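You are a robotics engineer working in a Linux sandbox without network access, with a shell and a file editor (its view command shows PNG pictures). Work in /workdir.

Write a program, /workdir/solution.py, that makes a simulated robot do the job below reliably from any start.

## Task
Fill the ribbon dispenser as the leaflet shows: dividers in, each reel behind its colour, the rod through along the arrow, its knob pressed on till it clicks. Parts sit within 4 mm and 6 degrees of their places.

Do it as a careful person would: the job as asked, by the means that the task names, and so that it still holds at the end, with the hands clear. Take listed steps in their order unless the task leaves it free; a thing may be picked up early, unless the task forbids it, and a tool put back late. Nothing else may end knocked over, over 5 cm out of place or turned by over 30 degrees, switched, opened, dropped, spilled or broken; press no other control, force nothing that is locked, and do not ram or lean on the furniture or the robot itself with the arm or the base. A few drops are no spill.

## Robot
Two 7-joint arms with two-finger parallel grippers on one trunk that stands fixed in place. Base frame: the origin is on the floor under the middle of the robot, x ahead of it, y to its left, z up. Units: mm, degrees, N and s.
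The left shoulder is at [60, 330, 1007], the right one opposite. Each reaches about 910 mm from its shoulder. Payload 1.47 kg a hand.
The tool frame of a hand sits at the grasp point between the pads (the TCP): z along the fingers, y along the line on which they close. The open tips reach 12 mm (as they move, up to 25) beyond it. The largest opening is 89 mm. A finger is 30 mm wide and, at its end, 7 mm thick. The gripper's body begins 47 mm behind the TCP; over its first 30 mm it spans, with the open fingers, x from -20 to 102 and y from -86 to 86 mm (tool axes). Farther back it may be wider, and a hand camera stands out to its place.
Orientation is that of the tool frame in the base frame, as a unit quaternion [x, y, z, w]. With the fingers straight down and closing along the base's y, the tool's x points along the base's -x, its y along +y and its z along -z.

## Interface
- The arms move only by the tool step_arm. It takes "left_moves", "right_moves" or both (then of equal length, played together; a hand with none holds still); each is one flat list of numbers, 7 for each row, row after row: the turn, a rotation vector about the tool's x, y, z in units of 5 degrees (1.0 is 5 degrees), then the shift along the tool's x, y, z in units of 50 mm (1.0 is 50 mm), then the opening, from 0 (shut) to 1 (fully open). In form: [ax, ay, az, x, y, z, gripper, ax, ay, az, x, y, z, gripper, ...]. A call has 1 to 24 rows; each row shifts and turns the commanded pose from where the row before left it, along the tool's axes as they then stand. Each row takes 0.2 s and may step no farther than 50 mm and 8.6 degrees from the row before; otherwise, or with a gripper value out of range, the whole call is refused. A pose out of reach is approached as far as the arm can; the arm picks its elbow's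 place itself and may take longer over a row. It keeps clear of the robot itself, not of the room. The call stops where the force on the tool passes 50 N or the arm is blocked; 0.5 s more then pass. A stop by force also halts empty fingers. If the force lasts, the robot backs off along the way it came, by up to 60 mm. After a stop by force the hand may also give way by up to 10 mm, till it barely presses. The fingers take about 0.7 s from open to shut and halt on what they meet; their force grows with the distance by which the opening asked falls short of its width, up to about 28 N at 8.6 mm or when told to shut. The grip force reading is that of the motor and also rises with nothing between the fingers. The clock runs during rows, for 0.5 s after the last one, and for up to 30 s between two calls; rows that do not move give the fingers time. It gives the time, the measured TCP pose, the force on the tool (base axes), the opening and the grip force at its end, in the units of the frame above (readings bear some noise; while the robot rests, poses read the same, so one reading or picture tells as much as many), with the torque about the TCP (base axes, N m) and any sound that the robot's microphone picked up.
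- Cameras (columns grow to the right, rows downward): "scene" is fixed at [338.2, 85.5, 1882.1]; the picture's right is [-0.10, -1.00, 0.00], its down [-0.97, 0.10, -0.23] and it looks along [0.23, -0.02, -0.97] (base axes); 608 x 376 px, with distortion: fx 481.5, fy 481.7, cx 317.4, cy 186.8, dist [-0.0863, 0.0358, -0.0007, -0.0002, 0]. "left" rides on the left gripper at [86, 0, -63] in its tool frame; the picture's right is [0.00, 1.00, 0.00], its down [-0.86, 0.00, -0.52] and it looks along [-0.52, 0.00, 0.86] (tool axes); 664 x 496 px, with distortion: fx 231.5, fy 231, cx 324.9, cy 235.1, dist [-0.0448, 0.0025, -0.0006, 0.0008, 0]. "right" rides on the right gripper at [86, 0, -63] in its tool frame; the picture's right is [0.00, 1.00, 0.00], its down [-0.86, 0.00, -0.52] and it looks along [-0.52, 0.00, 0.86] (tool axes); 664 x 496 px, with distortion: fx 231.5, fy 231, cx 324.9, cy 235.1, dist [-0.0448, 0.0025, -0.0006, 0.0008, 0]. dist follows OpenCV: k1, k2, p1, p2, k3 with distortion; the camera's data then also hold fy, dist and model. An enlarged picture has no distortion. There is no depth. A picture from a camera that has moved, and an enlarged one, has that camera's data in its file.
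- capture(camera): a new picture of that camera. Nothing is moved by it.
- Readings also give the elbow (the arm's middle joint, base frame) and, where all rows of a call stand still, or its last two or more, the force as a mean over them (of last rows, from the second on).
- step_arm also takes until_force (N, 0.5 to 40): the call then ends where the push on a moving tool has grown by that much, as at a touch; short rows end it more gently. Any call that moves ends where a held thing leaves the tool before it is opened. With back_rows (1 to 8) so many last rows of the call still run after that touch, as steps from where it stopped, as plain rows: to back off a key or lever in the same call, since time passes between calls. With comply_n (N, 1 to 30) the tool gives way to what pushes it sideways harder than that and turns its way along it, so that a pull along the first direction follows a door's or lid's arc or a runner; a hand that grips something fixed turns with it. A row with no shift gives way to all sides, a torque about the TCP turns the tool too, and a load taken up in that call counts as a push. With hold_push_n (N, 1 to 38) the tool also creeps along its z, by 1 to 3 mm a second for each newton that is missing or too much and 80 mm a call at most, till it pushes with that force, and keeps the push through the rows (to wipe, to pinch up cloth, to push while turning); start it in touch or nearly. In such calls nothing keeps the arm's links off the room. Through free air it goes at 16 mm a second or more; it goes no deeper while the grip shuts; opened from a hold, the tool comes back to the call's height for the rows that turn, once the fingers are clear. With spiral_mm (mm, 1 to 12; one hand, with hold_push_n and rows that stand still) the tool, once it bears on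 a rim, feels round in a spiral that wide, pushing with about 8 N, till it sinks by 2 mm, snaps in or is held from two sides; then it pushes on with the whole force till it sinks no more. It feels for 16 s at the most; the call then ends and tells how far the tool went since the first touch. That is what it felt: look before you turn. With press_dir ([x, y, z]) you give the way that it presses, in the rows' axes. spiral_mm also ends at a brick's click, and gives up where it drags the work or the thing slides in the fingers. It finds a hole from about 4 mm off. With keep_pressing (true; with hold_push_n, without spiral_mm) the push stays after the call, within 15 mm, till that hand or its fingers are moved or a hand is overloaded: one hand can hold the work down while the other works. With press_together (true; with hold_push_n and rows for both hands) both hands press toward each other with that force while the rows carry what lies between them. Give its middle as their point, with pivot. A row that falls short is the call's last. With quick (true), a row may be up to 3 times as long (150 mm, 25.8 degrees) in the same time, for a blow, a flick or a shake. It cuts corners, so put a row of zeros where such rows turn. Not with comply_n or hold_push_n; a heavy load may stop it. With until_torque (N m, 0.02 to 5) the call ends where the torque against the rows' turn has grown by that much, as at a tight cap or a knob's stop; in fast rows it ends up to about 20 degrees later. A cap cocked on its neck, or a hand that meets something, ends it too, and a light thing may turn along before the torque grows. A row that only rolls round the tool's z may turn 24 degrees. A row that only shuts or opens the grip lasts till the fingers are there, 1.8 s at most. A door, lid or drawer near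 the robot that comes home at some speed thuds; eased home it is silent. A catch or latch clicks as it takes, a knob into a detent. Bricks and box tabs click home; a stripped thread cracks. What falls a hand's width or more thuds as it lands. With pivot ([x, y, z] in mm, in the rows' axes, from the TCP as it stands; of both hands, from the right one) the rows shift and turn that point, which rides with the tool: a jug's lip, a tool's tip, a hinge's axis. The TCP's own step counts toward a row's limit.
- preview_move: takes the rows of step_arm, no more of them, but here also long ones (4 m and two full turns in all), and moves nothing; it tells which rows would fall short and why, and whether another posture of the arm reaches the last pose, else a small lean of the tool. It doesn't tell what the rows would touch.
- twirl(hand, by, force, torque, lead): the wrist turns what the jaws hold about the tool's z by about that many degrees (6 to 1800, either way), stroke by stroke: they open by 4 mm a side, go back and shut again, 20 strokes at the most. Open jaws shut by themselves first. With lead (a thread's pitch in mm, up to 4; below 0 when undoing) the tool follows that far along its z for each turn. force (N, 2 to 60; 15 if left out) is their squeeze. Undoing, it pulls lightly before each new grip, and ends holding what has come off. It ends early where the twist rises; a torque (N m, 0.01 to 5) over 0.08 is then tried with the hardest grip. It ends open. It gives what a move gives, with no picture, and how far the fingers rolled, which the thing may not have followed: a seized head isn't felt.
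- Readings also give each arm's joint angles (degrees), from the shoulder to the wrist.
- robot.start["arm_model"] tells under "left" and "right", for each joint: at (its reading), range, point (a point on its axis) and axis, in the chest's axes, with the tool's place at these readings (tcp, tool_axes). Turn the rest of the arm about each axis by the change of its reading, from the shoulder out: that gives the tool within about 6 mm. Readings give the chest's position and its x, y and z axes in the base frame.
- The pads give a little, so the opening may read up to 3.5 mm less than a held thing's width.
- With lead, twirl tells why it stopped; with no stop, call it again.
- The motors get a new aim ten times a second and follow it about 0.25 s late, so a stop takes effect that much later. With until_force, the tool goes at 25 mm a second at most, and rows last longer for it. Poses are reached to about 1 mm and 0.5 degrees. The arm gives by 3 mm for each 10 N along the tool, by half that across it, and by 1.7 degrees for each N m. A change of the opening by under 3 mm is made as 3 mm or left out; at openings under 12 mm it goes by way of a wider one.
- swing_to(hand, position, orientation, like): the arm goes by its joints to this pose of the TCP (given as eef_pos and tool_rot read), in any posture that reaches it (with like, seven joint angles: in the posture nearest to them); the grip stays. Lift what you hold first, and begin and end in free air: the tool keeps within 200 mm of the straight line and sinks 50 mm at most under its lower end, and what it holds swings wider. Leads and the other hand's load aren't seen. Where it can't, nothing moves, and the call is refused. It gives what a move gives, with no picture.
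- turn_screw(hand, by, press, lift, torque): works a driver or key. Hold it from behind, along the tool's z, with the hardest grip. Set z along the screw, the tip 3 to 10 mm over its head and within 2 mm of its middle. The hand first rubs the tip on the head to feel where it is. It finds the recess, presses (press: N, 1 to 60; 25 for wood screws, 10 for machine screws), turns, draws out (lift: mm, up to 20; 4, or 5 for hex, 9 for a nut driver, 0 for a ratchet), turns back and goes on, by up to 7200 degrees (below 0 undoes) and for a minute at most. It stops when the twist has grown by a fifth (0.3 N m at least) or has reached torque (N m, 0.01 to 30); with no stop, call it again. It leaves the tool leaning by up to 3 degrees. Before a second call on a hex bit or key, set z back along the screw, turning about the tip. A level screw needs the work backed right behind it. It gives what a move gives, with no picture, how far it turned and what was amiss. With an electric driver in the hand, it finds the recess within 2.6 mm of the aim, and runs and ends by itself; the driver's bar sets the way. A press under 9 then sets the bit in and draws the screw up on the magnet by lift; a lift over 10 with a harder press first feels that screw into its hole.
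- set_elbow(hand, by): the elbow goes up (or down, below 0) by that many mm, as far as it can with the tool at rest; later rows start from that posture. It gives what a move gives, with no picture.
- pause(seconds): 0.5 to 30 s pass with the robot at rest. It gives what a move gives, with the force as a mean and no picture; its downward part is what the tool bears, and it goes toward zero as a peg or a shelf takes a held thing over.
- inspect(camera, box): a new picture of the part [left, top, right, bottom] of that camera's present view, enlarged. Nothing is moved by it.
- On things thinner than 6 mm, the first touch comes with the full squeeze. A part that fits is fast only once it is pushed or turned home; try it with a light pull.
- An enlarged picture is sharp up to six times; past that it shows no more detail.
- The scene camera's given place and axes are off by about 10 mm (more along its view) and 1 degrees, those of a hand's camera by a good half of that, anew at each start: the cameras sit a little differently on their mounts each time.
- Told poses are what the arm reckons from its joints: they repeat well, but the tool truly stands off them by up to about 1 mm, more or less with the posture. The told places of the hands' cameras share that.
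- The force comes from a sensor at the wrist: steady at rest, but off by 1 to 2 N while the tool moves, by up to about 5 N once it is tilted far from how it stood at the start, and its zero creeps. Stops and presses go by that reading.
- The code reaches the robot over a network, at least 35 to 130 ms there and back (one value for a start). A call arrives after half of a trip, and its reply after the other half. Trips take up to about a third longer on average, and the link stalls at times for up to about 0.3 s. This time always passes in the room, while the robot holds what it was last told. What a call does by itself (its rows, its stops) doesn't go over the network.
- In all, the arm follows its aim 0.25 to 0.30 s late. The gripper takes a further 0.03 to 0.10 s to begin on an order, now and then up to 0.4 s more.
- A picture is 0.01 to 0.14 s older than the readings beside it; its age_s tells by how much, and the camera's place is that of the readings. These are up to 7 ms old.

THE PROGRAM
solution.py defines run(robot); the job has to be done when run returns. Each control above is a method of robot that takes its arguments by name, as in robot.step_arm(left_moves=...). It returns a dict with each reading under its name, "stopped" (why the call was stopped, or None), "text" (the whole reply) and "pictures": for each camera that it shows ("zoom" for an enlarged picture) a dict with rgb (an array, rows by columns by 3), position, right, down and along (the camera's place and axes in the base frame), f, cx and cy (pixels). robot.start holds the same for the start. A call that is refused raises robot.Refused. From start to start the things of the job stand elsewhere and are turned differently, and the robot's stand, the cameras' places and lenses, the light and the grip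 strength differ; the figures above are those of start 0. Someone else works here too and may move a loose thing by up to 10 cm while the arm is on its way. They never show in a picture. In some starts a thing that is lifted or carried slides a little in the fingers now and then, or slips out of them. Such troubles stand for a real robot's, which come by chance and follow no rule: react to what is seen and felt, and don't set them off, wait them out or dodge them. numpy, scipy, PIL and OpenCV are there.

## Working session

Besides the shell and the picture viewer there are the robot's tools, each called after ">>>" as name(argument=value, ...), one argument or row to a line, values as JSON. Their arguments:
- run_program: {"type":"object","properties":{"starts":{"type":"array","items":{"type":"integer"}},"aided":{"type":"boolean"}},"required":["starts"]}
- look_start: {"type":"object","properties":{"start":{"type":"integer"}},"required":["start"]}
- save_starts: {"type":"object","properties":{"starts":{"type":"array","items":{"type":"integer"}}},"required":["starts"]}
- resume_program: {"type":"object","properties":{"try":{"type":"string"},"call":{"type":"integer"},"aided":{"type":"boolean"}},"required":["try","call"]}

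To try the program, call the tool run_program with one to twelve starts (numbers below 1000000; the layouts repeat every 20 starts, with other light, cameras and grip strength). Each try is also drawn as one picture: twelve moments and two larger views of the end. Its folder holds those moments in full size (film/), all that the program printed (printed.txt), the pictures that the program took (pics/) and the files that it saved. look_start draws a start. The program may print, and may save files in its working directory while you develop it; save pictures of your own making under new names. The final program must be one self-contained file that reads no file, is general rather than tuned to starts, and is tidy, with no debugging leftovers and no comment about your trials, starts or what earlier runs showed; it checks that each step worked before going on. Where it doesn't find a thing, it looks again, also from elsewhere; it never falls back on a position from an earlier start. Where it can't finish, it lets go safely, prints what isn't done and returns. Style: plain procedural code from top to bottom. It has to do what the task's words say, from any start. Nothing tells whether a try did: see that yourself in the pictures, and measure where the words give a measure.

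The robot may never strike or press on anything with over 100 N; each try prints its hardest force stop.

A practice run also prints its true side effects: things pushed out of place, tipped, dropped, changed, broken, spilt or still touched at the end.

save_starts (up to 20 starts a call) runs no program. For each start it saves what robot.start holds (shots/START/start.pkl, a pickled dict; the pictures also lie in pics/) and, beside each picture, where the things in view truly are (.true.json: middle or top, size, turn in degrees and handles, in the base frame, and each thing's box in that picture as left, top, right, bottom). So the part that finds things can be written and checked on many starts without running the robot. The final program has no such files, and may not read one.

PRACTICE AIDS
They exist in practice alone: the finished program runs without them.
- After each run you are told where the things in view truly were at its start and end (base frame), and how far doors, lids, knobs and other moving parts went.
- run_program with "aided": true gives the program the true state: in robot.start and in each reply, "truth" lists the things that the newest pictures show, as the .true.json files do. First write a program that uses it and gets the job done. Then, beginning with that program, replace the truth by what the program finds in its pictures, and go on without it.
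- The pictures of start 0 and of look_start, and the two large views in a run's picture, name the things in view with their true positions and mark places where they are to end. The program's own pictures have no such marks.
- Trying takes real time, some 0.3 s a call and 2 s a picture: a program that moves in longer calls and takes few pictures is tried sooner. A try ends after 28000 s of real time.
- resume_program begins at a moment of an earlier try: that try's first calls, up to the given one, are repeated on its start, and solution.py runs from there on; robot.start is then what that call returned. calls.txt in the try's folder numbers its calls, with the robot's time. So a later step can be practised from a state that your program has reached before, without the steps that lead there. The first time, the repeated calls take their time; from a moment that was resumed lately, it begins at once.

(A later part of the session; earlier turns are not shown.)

```bash
cd /workdir; cat src/d_find.py
```

```text
# ---------------------------------------------------------------- finding things

# For each kind of part: which hand puts it in, with which grip on what width; its width across, its play in the seat
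# and how far from there along the rod's line it comes free; the ways in which it may lie about; how else it can be
# pinched (the middle, closing along y, the width and how far the tips go past it), and be put on the mat.
KINDS = {
    "divider": {"shape": DIVIDER, "colour": "brown", "hand": "left", "grip": grasp((0, 0, -6), 90, 15, 4),
                "width": 4, "across": 61.8, "play": (2, 1, 1, 1, 2, 1), "entry": 0,
                "tilts": (0, 90, 25, 45, 65), "spins": (0, 90, 180, 270), "step": 15, "patch": (10, 18, 0.12),
                "pinches": ((pose((0, 0, -6)), 61.8, 3), (pose((0, 0, -3), (0, 0, 90)), 4, 0),
                            (pose((0, 0, -3), (90, 0, 0)), 46, 3)),
                "rests": ((0, 0, 0), (0, 90, 0), (0, -90, 0), (90, 0, 0), (-90, 0, 0))},
    "reel": {"shape": REEL, "hand": "right", "grip": grasp((0, 0, -8.5), 180, 0, 52),
             "width": 52, "across": 52, "play": (3, 1, 1, 0, 3, 4), "entry": 0,
             "tilts": (0, 90, 22, 45, 68), "spins": (0,), "step": 15, "patch": (10, 18, 0.12),
             "pinches": ((pose(), 52, 11), (pose(turn=(0, 0, 90)), 20, 3)),
             "rests": ((0, 0, 0), (0, 90, 0), (0, -90, 0))},
    "rod": {"shape": ROD, "colour": "timber", "hand": "left", "grip": grasp((-7, 0, -8), 180, 0, 22),
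            "width": 22, "across": 22, "play": (3, 0.5, 0.5, 0, 0.2, 0.2), "entry": -ROD_LENGTH - 25,
            "tilts": (0,), "spins": (0,), "step": 3, "patch": (5, 10, 0.6), "pinches": (), "rests": ()},
    "knob": {"shape": KNOB, "colour": "brown", "hand": "right", "grip": grasp((8, 0, -5.3), 180, 15, 22),
             "width": 22, "across": 22, "play": (3, 0.5, 0.5, 0, 1, 1), "entry": 24,
             "tilts": (0, 90, 45), "spins": (0,), "step": 15, "patch": (5, 13, 0.5),
             "pinches": ((pose(), 22, 5),), "rests": ((0, 0, 0), (0, 90, 0), (0, -90, 0))},
    "frame": {"shape": FRAME, "colour": "frame", "width": 74, "tilts": (0,), "spins": (0,), "step": 4,
              "patch": (30, 90, 0.12)}}
CELL = 4
GRID = np.stack(np.meshgrid(np.arange(100, 1000, CELL), np.arange(-900, 900, CELL), indexing="ij"), -1)


def new_part(name, kind, x, y, **more):
    """A part with its seat along the frame, and the place across the table where the search for it begins."""
    near = np.array([STATE["front"] + 170, y])
    return {**KINDS[kind], "name": name, "kind": kind, "seat": pose((x, 0, 0)), "near": near, "nudges": 0, **more}


def cells(points):
    index = np.round((points[..., :2] - GRID[0, 0]) / CELL).astype(int)
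    return tuple(np.moveaxis(np.clip(index, 0, np.array(GRID.shape[:2]) - 1), -1, 0))


def over_frame(points, margin):
    """Which points lie over the frame, or that near to it."""
    local = (points[..., :2] - STATE["frame"][:2, 3]) @ STATE["frame"][:2, :2]
    return (abs(local) < (HALF + margin, 37 + margin)).all(-1)


def in_line(margin):
    """The cells of the table over which the rod comes in and the knob is put on."""
    local = apply(inv(STATE["workplace"]), np.dstack([GRID, np.full(GRID.shape[:2], STATE["table"])]))
    return (abs(local[..., 1]) < margin) & (-HALF - ROD_LENGTH - 80 < local[..., 0]) & (local[..., 0] < HALF + 60)


def assembly(but=None):
    """The shapes and poses of the frame and of what sits in it, and of what the hands hold."""
    things = [(part, STATE["frame"] @ part["seat"]) for part in STATE["seated"].values()]
    things += [(part, tool(hand) @ held) for hand, (part, held) in STATE["held"].items()]
    return [(part["shape"], at) for part, at in things if part["name"] != but]


def overlook(hand, y, ahead=120, box=(90, 0, 574, 363)):
    """Look down on the table. Note by the colours how high things stand: mat, tray floor, rims and racks, or parts."""
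    park(OTHER[hand])
    travel(hand, aimed((STATE["front"] + ahead, y, STATE["table"] + 280), 0, 24 - 0.075 * ahead), 89)
    view = look(hand, box=box)
    points = np.dstack([GRID, np.full(GRID.shape[:2], STATE["table"])])
    pixels = project(view, points)
    seen = ((pixels > 20) & (pixels < view["size"] - 20)).all(2)
    for shape, at in view["hidden by"]:
        seen[seen] = ~blocked(shape, apply(inv(at), points[seen]), apply(inv(at), view["camera"][:3, 3]))
    tall = cv2.GaussianBlur(np.max([tint(view, colour) for colour in ("brown", *RIBBONS)], axis=0), (0, 0), 2)
    mat, (_, saturation, value) = tint(view, "mat") > 0.5, cv2.split(view["hsv"])
    bright = value > 1.2 * value[mat].sum() / max(mat.sum(), 1)
    low = np.float32(np.select([mat, saturation > 0.18, bright], [0, 29, 14], 3))
    STATE["heights"][seen] = np.where(sample(tall, pixels) > 0.3, 62, cv2.medianBlur(sample(low, pixels), 3))[seen]
    return view


def survey():
    """Find the table's front edge, its two ends and the foot of the leaflet; look again if little was seen."""
    mat = np.zeros(GRID.shape[:2], bool)
    for _ in range(3):
        for hand in HANDS:
            overlook(hand, SIDE[hand] * 230, box=(0, 0, 664, 496))
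            mat |= cv2.morphologyEx(np.uint8(STATE["heights"] < 1), cv2.MORPH_OPEN, np.ones((3, 3), np.uint8)) > 0
        STATE["heights"] = np.where(mat, 0, np.maximum(STATE["heights"], 3))
        x, y = GRID[mat].T
        if (abs(y) < 150).sum() < 200:
            raise RuntimeError("the mat is not to be seen")
        ends = [x[y == line].max() for line in np.unique(y[abs(y) < 150])]
        STATE.update(front=np.percentile(x, 0.5) - 15, back=np.percentile(ends, 30), wall=np.percentile(y, 99.5),
                     end=np.percentile(y, 0.2) - 15)
        if STATE["back"] > STATE["front"] + 320:
            break


def guesses(view, part):
    """For each patch of the part's colour on the table, the poses whose silhouettes suit it best.
    The rod is looked for by its brown head. A part that was in the hand may have fallen into the frame, so
    what lies there comes first then, and otherwise last."""
    image = tint(view, part["colour"]).copy()
    for shape, at in assembly(part["name"]) if part["kind"] != "frame" else ():
        if shape is not FRAME:
            image[silhouette(view, shape, at, 0, view["size"]) > 0] = 0
    sign = {"frame": tint(view, "timber"), "rod": image * tint(view, "brown")}.get(part["kind"], image)
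    blur, reach, least = part["patch"]
    heat = cv2.GaussianBlur(sign, (0, 0), blur)
    peaks = np.argwhere((heat == cv2.dilate(heat, np.ones((2 * blur + 1,) * 2, np.uint8))) & (heat > least))
    turns = [pose(turn=(0, 0, yaw)) @ pose(turn=(0, tilt, 0)) @ pose(turn=(spin, 0, 0))
             for tilt in part["tilts"] for spin in part["spins"] for yaw in range(0, 360, part["step"])]
    turns = [shifted(m, (0, 0, STATE["table"] + 3 - lowest(part["shape"], m))) for m in turns]
    found = []
    for x, y, _ in on_level(view, peaks[:, ::-1], STATE["table"] + 25):
        if STATE["front"] < x < STATE["back"] + 20 and STATE["end"] < y < STATE["wall"]:
            tried = [likeness(view, image, part["shape"], shifted(m, (x, y, 0)), reach) for m in turns]
            tried.sort(key=lambda t: -t[0] - 0.08 * rests(t[1]))
            if tried[0][0] > 0.35:
                poses = [at for score, at in tried if score > 0.6 * tried[0][0]]
                stray = (part["kind"] != "frame" and over_frame(poses[0][:3, 3], 0)) * (1 if "taken" in part else -1)
                found.append((tried[0][0] + 0.4 * stray - norm(part["near"] - (x, y)) / 600, poses))
    return [poses for _, poses in sorted(found, key=lambda f: -f[0])]


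def rests(at, within=3):
    """Whether a part stands upright or lies flat, rather than leans."""
    return max(at[2, 2], abs(at[2, 0])) > np.cos(np.radians(within))


def levelled(at):
    """The nearest pose that stands upright or lies flat."""
    axis = max(at[:3, 2], at[:3, 0], -at[:3, 0], key=lambda a: a[2])
    return pose(at[:3, 3], unit(np.cross(axis, (0, 0, 1))) * lean_of(axis)) @ pose(turn=turn_of(at))


def doubt(part, at, level):
    """The freedom of a fit, in the part's axes. What rests on something keeps near its height and stays level."""
    if part["kind"] == "rod":
        return level, level, level / 2, 0, 3, level / 2
    if not rests(at):
        return np.full(6, level)
    upward = abs(at[2, :3])
    return (*level - (level - 2.5) * upward, *0.5 + level * 0.7 * upward)


def hiders(part, at):
    """What may hide a part: the assembly, and the rack of a standing divider."""
    return assembly(part["name"]) + [(RACK, at)] * int(part["kind"] == "divider" and at[2, 2] > 0.95)


def novelty(views, at, others):
    """The share of a divider's edges that show, in any colour, where the frame and what sits in it have none."""
    shown = count = 0
    for view in views:
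        m = match_edges(view, DIVIDER, at, "brown", 0.7, [*others, *view["hidden by"]])
        count += max(0.8 * len(seen_edges(view, DIVIDER, at, ())[0]), 8)
        if "known" not in view:
            view["known"] = np.vstack([np.hstack(seen_edges(view, *other, ())[1:3]) for other in others])
        if m:
            gaps, normals = (m["pixels"][:, None] - view["known"][:, :2]) / m["zoom"][0], view["known"][:, 2:]
            old = (abs((gaps * normals).sum(2)) < 1.2) & (np.linalg.norm(gaps, axis=2) < 3.5)
            new = ~(old & (abs(m["normals"] @ normals.T) > 0.94)).any(1)
            shown += (new & (m["sharp"] > 0.5) & (abs(m["offset"]) < 1.2 * m["zoom"])).sum()
    return min(shown / count, 1)


def judge(views, part, guess):
    """Fit a guess to the views; what comes out nearly level is tried again as level.
    Gives the pose and a score that is high where all of it is seen and makes sense."""
    at, share = fit([(view, part["shape"]) for view in views], guess, doubt(part, guess, 12), part["colour"],
                    (8,) + COARSE, hiders(part, guess))
    if rests(at, 6) and not rests(guess):
        return judge(views, part, levelled(at))
    points = apply(at, part["shape"]["edges"][:, :3])
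    pixels = project(views[0], points)
    share *= min(1, 0.3 + ((pixels > 0) & (pixels < views[0]["size"])).all(1).mean())
    if part["kind"] == "rod":
        head = silhouette(views[0], KNOB, at @ pose((-9, 0, 0)), 0, views[0]["size"]) > 0
        share *= min(1, 1.4 * tint(views[0], "brown")[head].sum() / max(head.sum(), 1))
    inside = part["kind"] not in ("frame", "rod") and over_frame(at[:3, 3], -10)
    if inside and part["kind"] == "divider":
        share = 0.3 * share + 0.75 * novelty(views, at, assembly(part["name"]))
    possible = 10 * inside - 6 < lowest(part["shape"], at) - STATE["table"] < 70
    for shape, m in assembly(part["name"]) if part["kind"] != "frame" else ():
        possible &= not overlaps(shape, m, points, -3) and (shape is not part["shape"] or norm((m - at)[:3, 3]) > 8)
        possible &= shape is not DIVIDER or not all(overlaps(shape, m @ pose((x, 0, -3)), points, -1) for x in (-3, 3))
    return at, possible * (share + 0.1 * rests(guess))


def recognise(views, part, poses):
    """Judge the best few unlike poses. While none is plainly right, try more: slid along, nearer, in any attitude.
    The knob looks much the same from all sides, so it is always tried turned too."""
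    found = [judge(views, part, guess) for guess in unlike(poses)]
    if part["kind"] == "knob":
        at = max(found, key=lambda f: f[1])[0]
        found += [judge(views, part, pose(at[:3, 3], (0, 0, yaw))) for yaw in range(0, 180, 30)]
    for last in (False, True):
        at, score = max(found, key=lambda f: f[1])
        if score > 0.97:
            break
        if part["kind"] == "frame":
            tries = [at @ pose((x, 0, 0)) for x in (-13, 13, -26, 26, -39, 39)]
        elif last and part["rests"]:
            tries = unlike(rummage(views, part["shape"], part["colour"], at[:3, 3], assembly(part["name"])))
        else:
            ways = [(at, -7), (at, 7), (at, 14), (levelled(at), 0), (levelled(at), 14)]
            tries = [shifted(m, d * unit((views[0]["camera"] - m)[:3, 3])) for m, d in ways]
        found += [judge(views, part, guess) for guess in tries]
    return max(found, key=lambda f: f[1])


def unlike(poses):
    """The first few poses that are turned differently."""
    chosen = []
    for at in poses:
        if len(chosen) < 6 and all(abs(at[:3, 0] @ m[:3, 0]) < 0.95 or abs(at[:3, 2] @ m[:3, 2]) < 0.9 for m in chosen):
            chosen.append(at)
    return chosen


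def review(view, part, at):
    """Fit a part again to a close view. It has to be where it was found; what leans needs the earlier views too.
    A divider in its rack shows little of itself from there, so it keeps the heading that it was found with."""
    others, freedom = hiders(part, at), np.array(doubt(part, at, 4))
    if rests(at):
        freedom *= np.repeat((0.5, 0.1 if part["kind"] == "divider" else 1), 3)
        return fit([(view, part["shape"])], at, freedom, part["colour"], COARSE[3:], others)
    share = fit([(view, part["shape"])], at, freedom, part["colour"], COARSE[1:], others)[1]
    sights = [(v, part["shape"]) for v in (view, *STATE["views"])]
    return fit(sights, at, freedom, part["colour"], COARSE[2:], others)[0], share


def find(part):
    """Search the table for a part, beginning where it should be, and see it from two sides."""
    places = part["near"][1] + np.array([70, -100, 240, -270, 410, -440, 580, -610, 750])
    for ahead, y in product((120, 50), dict.fromkeys(np.clip(places, STATE["end"] + 130, STATE["wall"] - 130))):
        hand = "left" if y > 0 else "right"
        for poses in guesses(overlook(hand, y, ahead), part)[:4]:
            views = [look(hand, part["shape"], poses[0], 25)]
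            at, share = recognise(views, part, poses)
            if share < 0.45:
                continue
            seen_from = views[0]["camera"][1, 3] - at[1, 3]
            aside = at[1, 3] + 95 * (-np.sign(seen_from) if abs(seen_from) > 40 else SIDE[hand])
            aside = aside if aside < STATE["wall"] - 110 else at[1, 3] - 95
            inside = over_frame(at[:3, 3], 0) and part["kind"] != "frame"
            move(hand, aimed((STATE["front"] + (30 if inside else 100), aside, STATE["table"] + 190), 0, 15))
            views.append(look(hand, part["shape"], at, 25))
            at, share = recognise(views, part, [at] + poses)
            if share > 0.62:
                part["near"], STATE["views"] = at[:2, 3], views
                return at
            overlook(hand, y, ahead)
    raise RuntimeError(f"the {part['name']} is not to be found")


def fit_frame(views, spreads=COARSE):
    freedom = (4, 4, 1, 0.15, 0.15, 3) if spreads is COARSE else (1, 1, 1, 0.15, 0.15, 0.5)
    return fit([(view, FRAME) for view in views], STATE["frame"], freedom, "frame", spreads, assembly("frame"))


def sight_frame(hand, before, margin):
    """Look at the frame where it stood; it may have slid along. Gives the view, its pose and how well that fits."""
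    view = look(hand, FRAME, before, margin)
    for reach in (16, 48):
        tries = [before @ pose((x, 0, 0)) for x in sorted(range(-reach, reach + 1, 8), key=abs)]
        at, share = best_fit([(view, FRAME)], tries, (4, 4, 1, 0.15, 0.15, 3), "frame", assembly("frame"))
        if share > 0.75:
            break
    return view, at, share


def locate_frame(hand, least=0.6):
    """Fit the frame where it was last seen; it has to be there still."""
    view, at, share = sight_frame(hand, STATE["frame"], 28)
    if share < least:
        raise RuntimeError("the frame is not where it was")
    STATE["frame"] = at
    return view


def witness(hand, shape, at):
    """A close picture by the free hand, its camera placed by the frame so that it agrees with the other arm's."""
    frame = STATE["frame"]
    views = [locate_frame(hand), look(hand, shape, at, 22)]
    offset = frame @ inv(fit_frame(views, FINE)[0])
    if norm(apply(offset, frame[:3, 3]) - frame[:3, 3]) > 5:
        raise RuntimeError("the two cameras see the frame at different places")
    STATE["frame"] = frame
    return [{**view, "camera": offset @ view["camera"]} for view in views]


def vantages(target, ways, distance):
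    """Each hand and tool pose from which the target can be seen in one of these ways: heading, slope and upward."""
    places = [viewpoint(target, heading, slope, distance, upward) for heading, slope, upward in ways]
    hands = [next((hand for hand in (HANDS if m[1, 3] > 0 else HANDS[::-1]) if reaches(hand, m)), None) for m in places]
    return [(hand, m) for hand, m in zip(hands, places) if hand and not snags(m, 89, STATE["heights"]) + failures(m)]


def read_label():
    """Read the frame's -y side. Gives the colours along its x and which way the arrow points, or None."""
    heading = bearing(STATE["frame"][:3, 1])
    ways = ((heading, 45, 15), (heading + 180, -46, 33), (heading + 180, -36, 30), (heading, 35, 15))
    for hand, place in vantages(apply(STATE["frame"], (0, -37, -20)), ways, 230)[:2]:
        park(OTHER[hand])
        travel(hand, place, 89)
        view = locate_frame(hand, 0.45)
        spots = np.array([(x, -37, z) for x in (-8, -4, 0, 4, 8) for z in (-22, -20, -18)])
        pixels = project(view, apply(STATE["frame"], spots + np.outer(BAYS, (1, 0, 0))[:, None]))
        rgb = np.median(sample(view["rgb"], pixels), axis=1)
        hue, saturation, _ = cv2.cvtColor(rgb[None], cv2.COLOR_RGB2HSV)[0].T
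        misses = abs(wrap(hue[:, None] - [COLOURS[colour][0] for colour in RIBBONS]))
        order = linear_sum_assignment(misses ** 2)[1]
        if misses[range(6), order].max() > 20 or saturation.min() < 0.25:
            continue
        spots = np.array([(x, -37, z) for z in np.arange(-35, -26, 0.5) for x in (37, 38, 39, 40, 41)])
        ends = sample(view["hsv"], project(view, apply(STATE["frame"], [spots * (k, 1, 1) for k in (1, -1)])))[..., 2]
        ink = 1 - ends.mean(1) / np.percentile(ends, 90, axis=1)
        if abs(ink[0] - ink[1]) > 0.06:
            return [RIBBONS[i] for i in order], np.sign(ink[0] - ink[1])
    return None


def face_hole(part, at):
    """Look at the ends of the lying knob, as far as a camera gets to them, and turn its pose so the hole is at -x."""
    if abs(at[2, 0]) > 0.6:
        return at
    votes = []
    for sign, end in ((1, at), (-1, at @ ABOUT)):
        ways = [(bearing(end[:3, 0]) + turn, slope, upward) for turn, slope, upward in
                ((0, 40, 5), (180, -38, 30), (25, 40, 5), (-25, 40, 5), (0, 28, 5), (135, -40, 30), (225, -40, 30))]
        for hand, place in vantages(at[:3, 3], ways, 220)[:1]:
            park(OTHER[hand])
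            travel(hand, place, 89)
            view = look(hand, KNOB, end, 15)
            end, share = fit([(view, KNOB)], end, (4, 4, 3, 0, 2, 6), "brown", COARSE, assembly(part["name"]))
            rings = [[(-9.5, r * np.cos(a), r * np.sin(a)) for a in np.linspace(0, np.pi, 9)] for r in (2.5, 7.2)]
            middle, ring = np.median(sample(view["hsv"], project(view, apply(end, rings)))[..., 2], axis=1)
            votes += [sign * (0.72 - middle / ring)] * (share > 0.4)
    if not votes:
        raise RuntimeError("the knob's ends are not to be seen")
    return at if sum(votes) > 0 else at @ ABOUT
```

```bash
cd /workdir; cat src/e_hand.py; cat rep.py devmode.sh final.sh lg.sh
```

```text
# ---------------------------------------------------------------- taking, carrying and putting down

def snags(m, opening, heights):
    """How many points of the hand would be among things of these heights; the table, leaflet and wall count most."""
    points = apply(m, outposts(opening))
    x, y, z = (points - (0, 0, STATE["table"])).T
    fixed = (z < -2) | (y > STATE["wall"]) | (x > STATE["back"] + 10 + z / 4)
    return 100 * fixed.sum() + ((z < heights[cells(points)] - 2) & (x > STATE["front"] + 20)).sum()


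def spun(part, at):
    """The poses about its own axis in which a part looks the same as at this one."""
    if part["kind"] == "divider":
        return [at]
    level = at @ pose(turn=(-np.degrees(np.arctan2(at[2, 1], at[2, 2])), 0, 0))
    return [level @ pose(turn=(spin, 0, 0)) for spin in range(0, 360, 20)]


def strikes(m, width):
    """How often the hand would meet the frame, or what sits in it, in shutting on that width at this pose."""
    tips = np.vstack([apply(m, outposts(width + spare)) for spare in (1, 7, 13)])
    hand = bulk(round(width) + 13, True)
    return sum(overlaps(shape, at, tips, 0.3) + overlaps(hand, m, apply(at, shape["edges"][:, :3]), -1.5)
               for shape, at in assembly()) if over_frame(tips, 30).any() else 0


def cost_of(hand, m, width, heights):
    """How awkward a tool pose is for taking something: what the hand may meet, its lean, and earlier failures."""
    lean = lean_of(-m[:3, 2])
    if max(stretch(hand, m), stretch(hand, shifted(m, (0, 0, 70)))) > 630 or abs(m[2, 1]) > 0.7 or lean > 66:
        return 1000
    failed = failures(m) + failures(shifted(m, (0, 0, 65)))
    fixed, loose = divmod(snags(m, width + 14, heights), 100)
    cost = 100 * fixed + min(loose * (0.7 + 1.3 * (lean > 25) + 3 * setbacks(m)), 60) + lean ** 2 / 150 + 20 * failed
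    return cost + 60 * min(strikes(m, width), 2)


def working_grips(part, at):
    """The grips with which a part can go straight into the frame; a reel in there is gripped amid its bay."""
    seat = STATE["frame"] @ part["seat"]
    x, y, _ = apply(inv(STATE["frame"]), at[:3, 3])
    between = part["kind"] == "reel" and abs(x) < HALF and abs(y) < 8 and abs(at[2, 0]) < 0.1
    aside = STATE["frame"][:3, 0] * (min(BAYS, key=lambda bay: abs(bay - x)) - x) * between
    ways = spun(part, at) + ([] if part["entry"] else spun(part, at @ ABOUT))
    return [(norm(turn_of(inv(seat) @ m)) / 20, part["hand"], m, inv(m) @ shifted(m @ part["grip"], aside),
             part["width"], None) for m in ways if m[2, 2] > 0.8]


def aloft(part, at):
    """The same pose clear of the things on the table; a divider is gripped so deep that it may come to hang lower."""
    clear = 90 if part["kind"] == "divider" else 72
    return shifted(at, (0, 0, max(0, STATE["table"] + clear - lowest(part["shape"], at))))


def free_spot(hand, part, held, rest, start):
    """A pose on the bare mat, tilted like rest, to which this hand can bring the part, and where its own hand can
    take it again, upright or so as to stand it up."""
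    heights = np.where(over_frame(GRID, 8), 66, cv2.dilate(STATE["heights"], np.ones((3, 3), np.uint8)) * 1.1)
    space = cv2.distanceTransform(np.uint8((heights < 1) & ~in_line(30)), cv2.DIST_L2, 3)[::4, ::4] * CELL
    spots, space = GRID[::4, ::4][space > part["across"] / 2 + 12], space[space > part["across"] / 2 + 12]
    rest = shifted(rest, (0, 0, STATE["table"] - lowest(part["shape"], rest)))
    first = heading_of(start @ inv(held)) - heading_of(rest @ inv(held))
    turns = [pose(turn=(0, 0, first + yaw)) @ rest for yaw in sorted(range(-180, 180, 30), key=abs)]
    far = np.maximum(np.linalg.norm(spots - (60, SIDE[part["hand"]] * 330), axis=1) - 560, 0)
    far += np.maximum(spots[:, 1] - STATE["wall"] + 180, 0)
    order = np.argsort(np.linalg.norm(spots - start[:2, 3], axis=1) - 4 * np.minimum(space, 70) + 2 * far)
    for (x, y), turn in product(spots[order[:250]], turns):
        at = shifted(turn, (x, y, 0))
        later = at @ part["grip"] if at[2, 2] > 0.9 else aimed(at[:3, 3] + (0, 0, 24), bearing(-at[:3, 2]), 35)
        holds = ((hand, at @ inv(held)), (part["hand"], later))
        if all(max(stretch(h, m), stretch(h, shifted(m, (0, 0, 70)))) < 622 for h, m in holds):
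            if all(not snags(m, part["across"] + 14, heights) and reaches(h, m) for h, m in holds):
                if crossing(hand, *(aloft(part, end) @ inv(held) for end in (start, at))):
                    return at
    return None


def off_ground(part, at, grip, width, clear):
    """The grip, raised as far as it takes for the finger tips to be that much above the part's lowest point."""
    tips = apply(at @ grip, [(x, y * width / 2, tip_reach(width)) for x in (-14, 14) for y in (-1, 1)])
    return inv(at) @ shifted(at @ grip, (0, 0, max(0, lowest(part["shape"], at) + clear - tips[:, 2].min())))


def passing_grips(part, at):
    """The grips with which a part can be stood on the mat, or else be laid there in a handier way."""
    grips = [(15, m, part["grip"], part["width"], pose()) for m in spun(part, at) if m[2, 2] > 0.8 and part["rests"]]
    on_mat = lowest(part["shape"], at) < STATE["table"] + 3 and not over_frame(at[:3, 3], 25)
    for m, (middle, width, depth), flip in product(spun(part, at), part["pinches"], (pose(), ABOUT)):
        for pitch in range(0, 360, 15) if abs((m @ middle)[2, 1]) < 0.7 else ():
            grip = middle @ flip @ grasp((0, 0, 0), 0, pitch, width) @ pose((0, 0, depth))
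            for rest in (pose(turn=turn) for turn in part["rests"]):
                lean = lean_of(-(rest @ grip)[:3, 2])
                if max(lean, lean_of(-(m @ grip)[:3, 2])) < 66 and abs((rest @ grip)[2, 1]) < 0.1:
                    cost = 20 + lean ** 2 / 300 + (rest[2, 2] < 0.9) * (35 + 40 * on_mat)
                    grips.append((cost, m, off_ground(part, rest, off_ground(part, m, grip, width, -0.4), width, 1),
                                  width, rest))
    return [(cost + 3 * (hand != part["hand"]), hand, *way) for cost, *way in grips for hand in HANDS]


def rough_grips(part, at):
    """Grips from straight above across any bit of the part, for when no other fits; shutting may turn or shove it."""
    points, grips = apply(at, part["shape"]["edges"][:, :3]), []
    levels = np.arange(points[:, 2].min() + 0.5, points[:, 2].max() - 2, 5) if part["rests"] else ()
    for heading, aside, z in product(range(0, 360, 15), (0, -10, 10, -20, 20), levels):
        m = aimed((*at[:2, 3], z), heading) @ pose((aside, 0, 0))
        local = apply(inv(m), points)
        local = local[(abs(local[:, 0]) < 15) & (local[:, 2] < -1.5)]
        if len(local) > 15 and np.ptp(local[:, 1]) < 76:
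            first, last = (local[k * local[:, 1] > (k * local[:, 1]).max() - 1].mean(0) for k in (-1, 1))
            width, skew = np.ptp(local[:, 1]), 1 - unit(last - first)[1]
            grip = inv(at) @ m @ pose((0, (first + last)[1] / 2, -tip_reach(width)))
            cost = 70 - 15 * setbacks(at) + 150 * skew + norm(apply(m, (first + last) / 2) - at[:3, 3])
            grips += [(cost, hand, at, grip, width, pose(turn=turn_of(at))) for hand in HANDS]
    return grips


def nudge(at):
    """Press the shut fingers on a divider that lies in the frame, and drag it toward the middle."""
    x = apply(inv(STATE["frame"]), at[:3, 3])[0]
    start = STATE["frame"] @ grasp((np.clip(x, 25 - HALF, HALF - 25), 0, -26), 90, 0, 0)
    hand = min(HANDS, key=lambda h: stretch(h, start))
    park(OTHER[hand])
    travel(hand, shifted(start, (0, 0, 55)), 0)
    move(hand, start, step=8, until_force=3)
    move(hand, shifted(aim(hand), -20 * np.sign(x) * STATE["frame"][:3, 0]), step=2, hold_push_n=3)
    move(hand, shifted(aim(hand), (0, 0, 70)), step=15, rest=0)
    overview(hand)


def make_room(part, at):
    """For a divider that has fallen into the frame: stand the nearest seated one on the mat, or else nudge it."""
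    seats = [(norm((STATE["frame"] @ other["seat"] - at)[:2, 3]), name) for name, other in STATE["seated"].items()
             if other["kind"] == "divider"]
    if not seats or min(seats)[0] > 100:
        part["nudges"] += 1
        return nudge(at)
    other = STATE["seated"].pop(min(seats)[1])
    other["home"], seat = False, STATE["frame"] @ other["seat"]
    pick(other, seat, passing_grips(other, seat))
    overview("left")


def pick(part, at, grips):
    """Take the part by the best of these grips, and set it on the mat unless that is its working grip.
    For a divider in the frame that only awkward grips fit, make room instead."""
    known = (np.linalg.norm(GRID - at[:2, 3], axis=2) < part["across"] / 2 + 4) | over_frame(GRID, 0)
    heights = np.where(known, 0, STATE["heights"])
    grips = sorted(((cost + cost_of(hand, m @ grip, width, heights), hand, m, grip, width, rest)
                    for cost, hand, m, grip, width, rest in grips), key=lambda g: g[0])
    no_room = []
    for cost, hand, m, grip, width, rest in grips:
        if part["kind"] == "divider" and over_frame(at[:3, 3], -10) and cost > 65 + 30 * part["nudges"]:
            return make_room(part, at)
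        way = None if rest is None else (hand, width, *(rest @ grip)[2, :3].round(1))
        if cost > 180 or way in no_room or not reaches(hand, m @ grip):
            continue
        spot = None if rest is None else free_spot(hand, part, inv(grip), rest, m)
        if rest is None or spot is not None:
            park(OTHER[hand])
            take(hand, part, m, grip, width, exact=rest is None)
            return None if spot is None else put_down(hand, spot)
        no_room.append(way)
    raise RuntimeError(f"the {part['name']} lies where no hand can take it")


def take(hand, part, at, grip, width, exact):
    """Look at the part from close by, go down beside it by feel, shut the fingers and check what they hold.
    Where they shut on a little more than its width, they have its cradle too, and take it higher up.
    In a passing grip their tips may bear on something as they swing in, so the hand gives way."""
    opening, closing = width + (24 if width < 10 else 13), (at @ grip)[:3, 1]
    up = unit((0, 0, 1) - closing * closing[2])
    travel(hand, shifted(at @ grip, 65 * up), min(opening + 20, 89))
    STATE["failed"].append(at @ grip)
    idle = reading(hand, "ft_force")[2]
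    at, share = review(look(hand, part["shape"], at, 20), part, at)
    if share < (0.45 if exact else 0.35):
        raise RuntimeError(f"the {part['name']} is not where it was")
    goal = at @ grip
    go(hand, shifted(goal, 40 * up), opening=opening, rest=1)
    move(hand, goal, step=8, until_force=4)
    if tool(hand)[2, 3] - goal[2, 3] > 3.5:
        x, y, z = apply(inv(tool(hand)) @ at, part["shape"]["edges"][:, :3]).T
        between = y[(abs(x) < 15) & (z < tip_reach(width) - 3)]
        if exact or not len(between) or np.ptp(between) < width - 2:
            raise RuntimeError(f"the fingers met something beside the {part['name']}")
        move(hand, shifted(aim(hand), up * (0.5 + max(tip_reach(width) - tip_reach(opening), 0))), rest=1)
    yielding = {} if exact else {"comply_n": 10}
    if 0.5 < jaws(hand, 0, **yielding) - width < 3.5:
        jaws(hand, opening)
        move(hand, shifted(aim(hand), 2 * up))
        jaws(hand, 0, **yielding)
    if reading(hand, "gripper_width") < 2.5 or (exact and not -2.5 < reading(hand, "gripper_width") - width < 1.2):
        raise RuntimeError(f"the fingers did not shut on the {part['name']}")
    held = inv(tool(hand)) @ at
    held[:3, :3], held[1, 3] = inv(grip)[:3, :3], inv(grip)[1, 3]
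    STATE["held"][hand], part["taken"] = (part, held), True
    STATE["failed"].pop()
    lift(hand, idle)


def fetch(part):
    """End with the part in its own hand, in the grip that it needs."""
    for _ in range(5):
        at = find(part)
        at = face_hole(part, at) if part["kind"] == "knob" else at
        pick(part, at, working_grips(part, at) + passing_grips(part, at) + rough_grips(part, at))
        if part["hand"] in STATE["held"]:
            return
    raise RuntimeError(f"the {part['name']} does not lie so that it can be put in")


def steer(hand, *poses, **options):
    """Move the held part through these poses. True if it got there."""
    part, held = STATE["held"][hand]
    width = reading(hand, "gripper_width")
    there = move(hand, *(at @ inv(held) for at in poses), **options)
    part["near"] = (tool(hand) @ held)[:2, 3]
    if reading(hand, "gripper_width") < max(width - 2.5, 2) and jaws(hand, 0) < 2:
        del STATE["held"][hand]
        raise RuntimeError(f"the {part['name']} slipped out")
    return there


def carry(hand, at):
    """Bring the held part to above this pose, slowly. What is threaded is first drawn back along the rod's line.
    In a long turn the elbow drifts sideways, so it is set up again on the way."""
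    part, held = STATE["held"][hand]
    seat = STATE["frame"] @ part["seat"]
    x, y, z = apply(inv(seat), (aim(hand) @ held)[:3, 3])
    if part["entry"] and abs(y) < 12 and abs(z) < 30 and -0.5 < x / part["entry"] < 1:
        steer(hand, shifted(aim(hand) @ held, seat[:3, 0] * (part["entry"] - x)), step=8)
    way = crossing(hand, *(aloft(part, m) @ inv(held) for m in (aim(hand) @ held, at)))
    if not way:
        raise RuntimeError(f"the {hand} arm has no way to bring the {part['name']} there")
    for first in range(0, len(way), 9):
        if first and abs(reading(hand, "joint angles")[2]) > 6 and posture(hand, aim(hand)) is not None:
            swing(hand, aim(hand))
        leg = way[first:first + 9]
        steer(hand, *(m @ held for m in leg), step=16)
        if norm((leg[-1] - tool(hand))[:3, 3]) > 8:
            raise RuntimeError(f"the {part['name']} did not get to its place")


def lift(hand, idle):
    """Lift what was just taken. The parts weigh little: if the hand bears more, it sets everything back."""
    (part, held), taken = STATE["held"][hand], aim(hand)
    carry(hand, taken @ held)
    if idle - reading(hand, "ft_force")[2] > 1.5:
        steer(hand, taken @ held, step=8, until_force=5)
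        release(hand)
        STATE["failed"].append(taken)
        raise RuntimeError(f"something heavy came up with the {part['name']}")


def regard(hand, views=(), needed=True):
    """Measure how the part sits in the fingers now: it may have slid between the pads, and a long one turned."""
    part, held = STATE["held"][hand]
    now, closing = tool(hand), abs(held[1, :3])
    if part["kind"] != "divider" or not views:
        views = [*views, look(hand, part["shape"], now @ held, 12)]
    down = now[:3, :3].T @ (0, 0, -1)
    turns = {"rod": (0, -2.5, 2.5, -5, 5, -7.5, 7.5, -10, 10), "divider": (0, -10, 10)}.get(part["kind"], (0,))
    tries = [now @ pose(down * slide + (0, 0, 12), (0, turn, 0)) @ pose((0, 0, -12)) @ held
             for slide in (0, 4) for turn in turns]
    freedom = (*3.2 - 3 * closing, *0.25 + 4 * closing * (len(turns) > 1))
    sights = [(view, part["shape"]) for view in views]
    at, share = best_fit(sights, tries, freedom, part["colour"], assembly(part["name"]))
    if share > 0.35:
        STATE["held"][hand] = (part, inv(now) @ at)
    elif needed:
        raise RuntimeError(f"the {part['name']} does not sit in the fingers as it should")


def release(hand, spare=12):
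    STATE["held"].pop(hand, None)
    jaws(hand, min(reading(hand, "gripper_width") + spare, 89))
    move(hand, shifted(aim(hand), (0, 0, 70)), step=15, rest=0)


def put_down(hand, spot):
    """Lower the held part on to the spot by feel, and let go."""
    carry(hand, spot)
    if STATE["held"][hand][0]["kind"] != "divider" or reading(hand, "gripper_width") > 10:
        regard(hand, needed=False)
    if steer(hand, shifted(spot, (0, 0, 20)), step=10, until_force=4, rest=0):
        steer(hand, shifted(spot, (0, 0, -3)), step=3, until_force=2.5)
    release(hand)


def let_go(trouble=None):
    """Put down whatever is held, free the fingers and take the hands away."""
    if trouble:
        print(f"Trouble: {trouble}.")
    for hand in sorted(HANDS, key=lambda h: h in STATE["held"]):
        if hand in STATE["held"] and STATE["held"][hand][0].get("rests"):
            part, held = STATE["held"][hand]
            at = aim(hand) @ held
            rest = max((pose(turn=turn) for turn in part["rests"]), key=lambda m: m[2, :3] @ at[2, :3])
            spot = free_spot(hand, part, held, rest, at)
            try:
                if spot is not None:
                    put_down(hand, spot)
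            except TROUBLES as trouble:
                print(f"Trouble: {trouble}.")
        if hand in STATE["held"]:
            move(hand, shifted(aim(hand), (0, 0, STATE["table"] - aim(hand)[2, 3])), step=5, until_force=3)
        if aim(hand)[2, 3] < STATE["table"] + 160:
            release(hand)
        park(hand)
import glob,re
def rep(a,b,count=1):
    hits=[f for f in glob.glob('/workdir/src/*.py') if a in open(f).read()]
    assert len(hits)==1,(hits,a)
    s=open(hits[0]).read(); assert count!=1 or s.count(a)==1,(s.count(a),a)
    open(hits[0],'w').write(s.replace(a,b))
def fn(name,new):
    """replace a whole function ('' deletes it)"""
    for f in glob.glob('/workdir/src/*.py'):
        s=open(f).read(); m=re.search(r'^def %s\(.*?(?=^\S|\Z)'%name,s,re.S|re.M)
        if m:
            tail=re.search(r'\n*\Z',m.group(0)).group(0)
            open(f,'w').write(s[:m.start()]+(new.strip('\n')+tail if new else '')+s[m.end():]); return
    raise KeyError(name)
#!/bin/bash
cd /workdir; cp devrun.py solution.py
#!/bin/bash
cd /workdir; cat src/*.py > solution.py; python -c "import solution" && wc -l solution.py
#!/bin/bash
# lg.sh RUN START FROM TO : compact log
awk "/$3/,/${4:-ZZZZ}/" /workdir/runs/$(printf %03d $1)_start$2/log.txt | grep -v -E '^ c[0-9]+ (travel|calibrate|release) ' | sed 's/the force on the tool changed.*got/F/; s/ j \[.*\]//; s/\] \[[^]]*\] w/] w/; s/ moved \[[^]]*\]//; s/ vs truth/ vs/; s/  */ /g' | cut -c1-${W:-170}
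```

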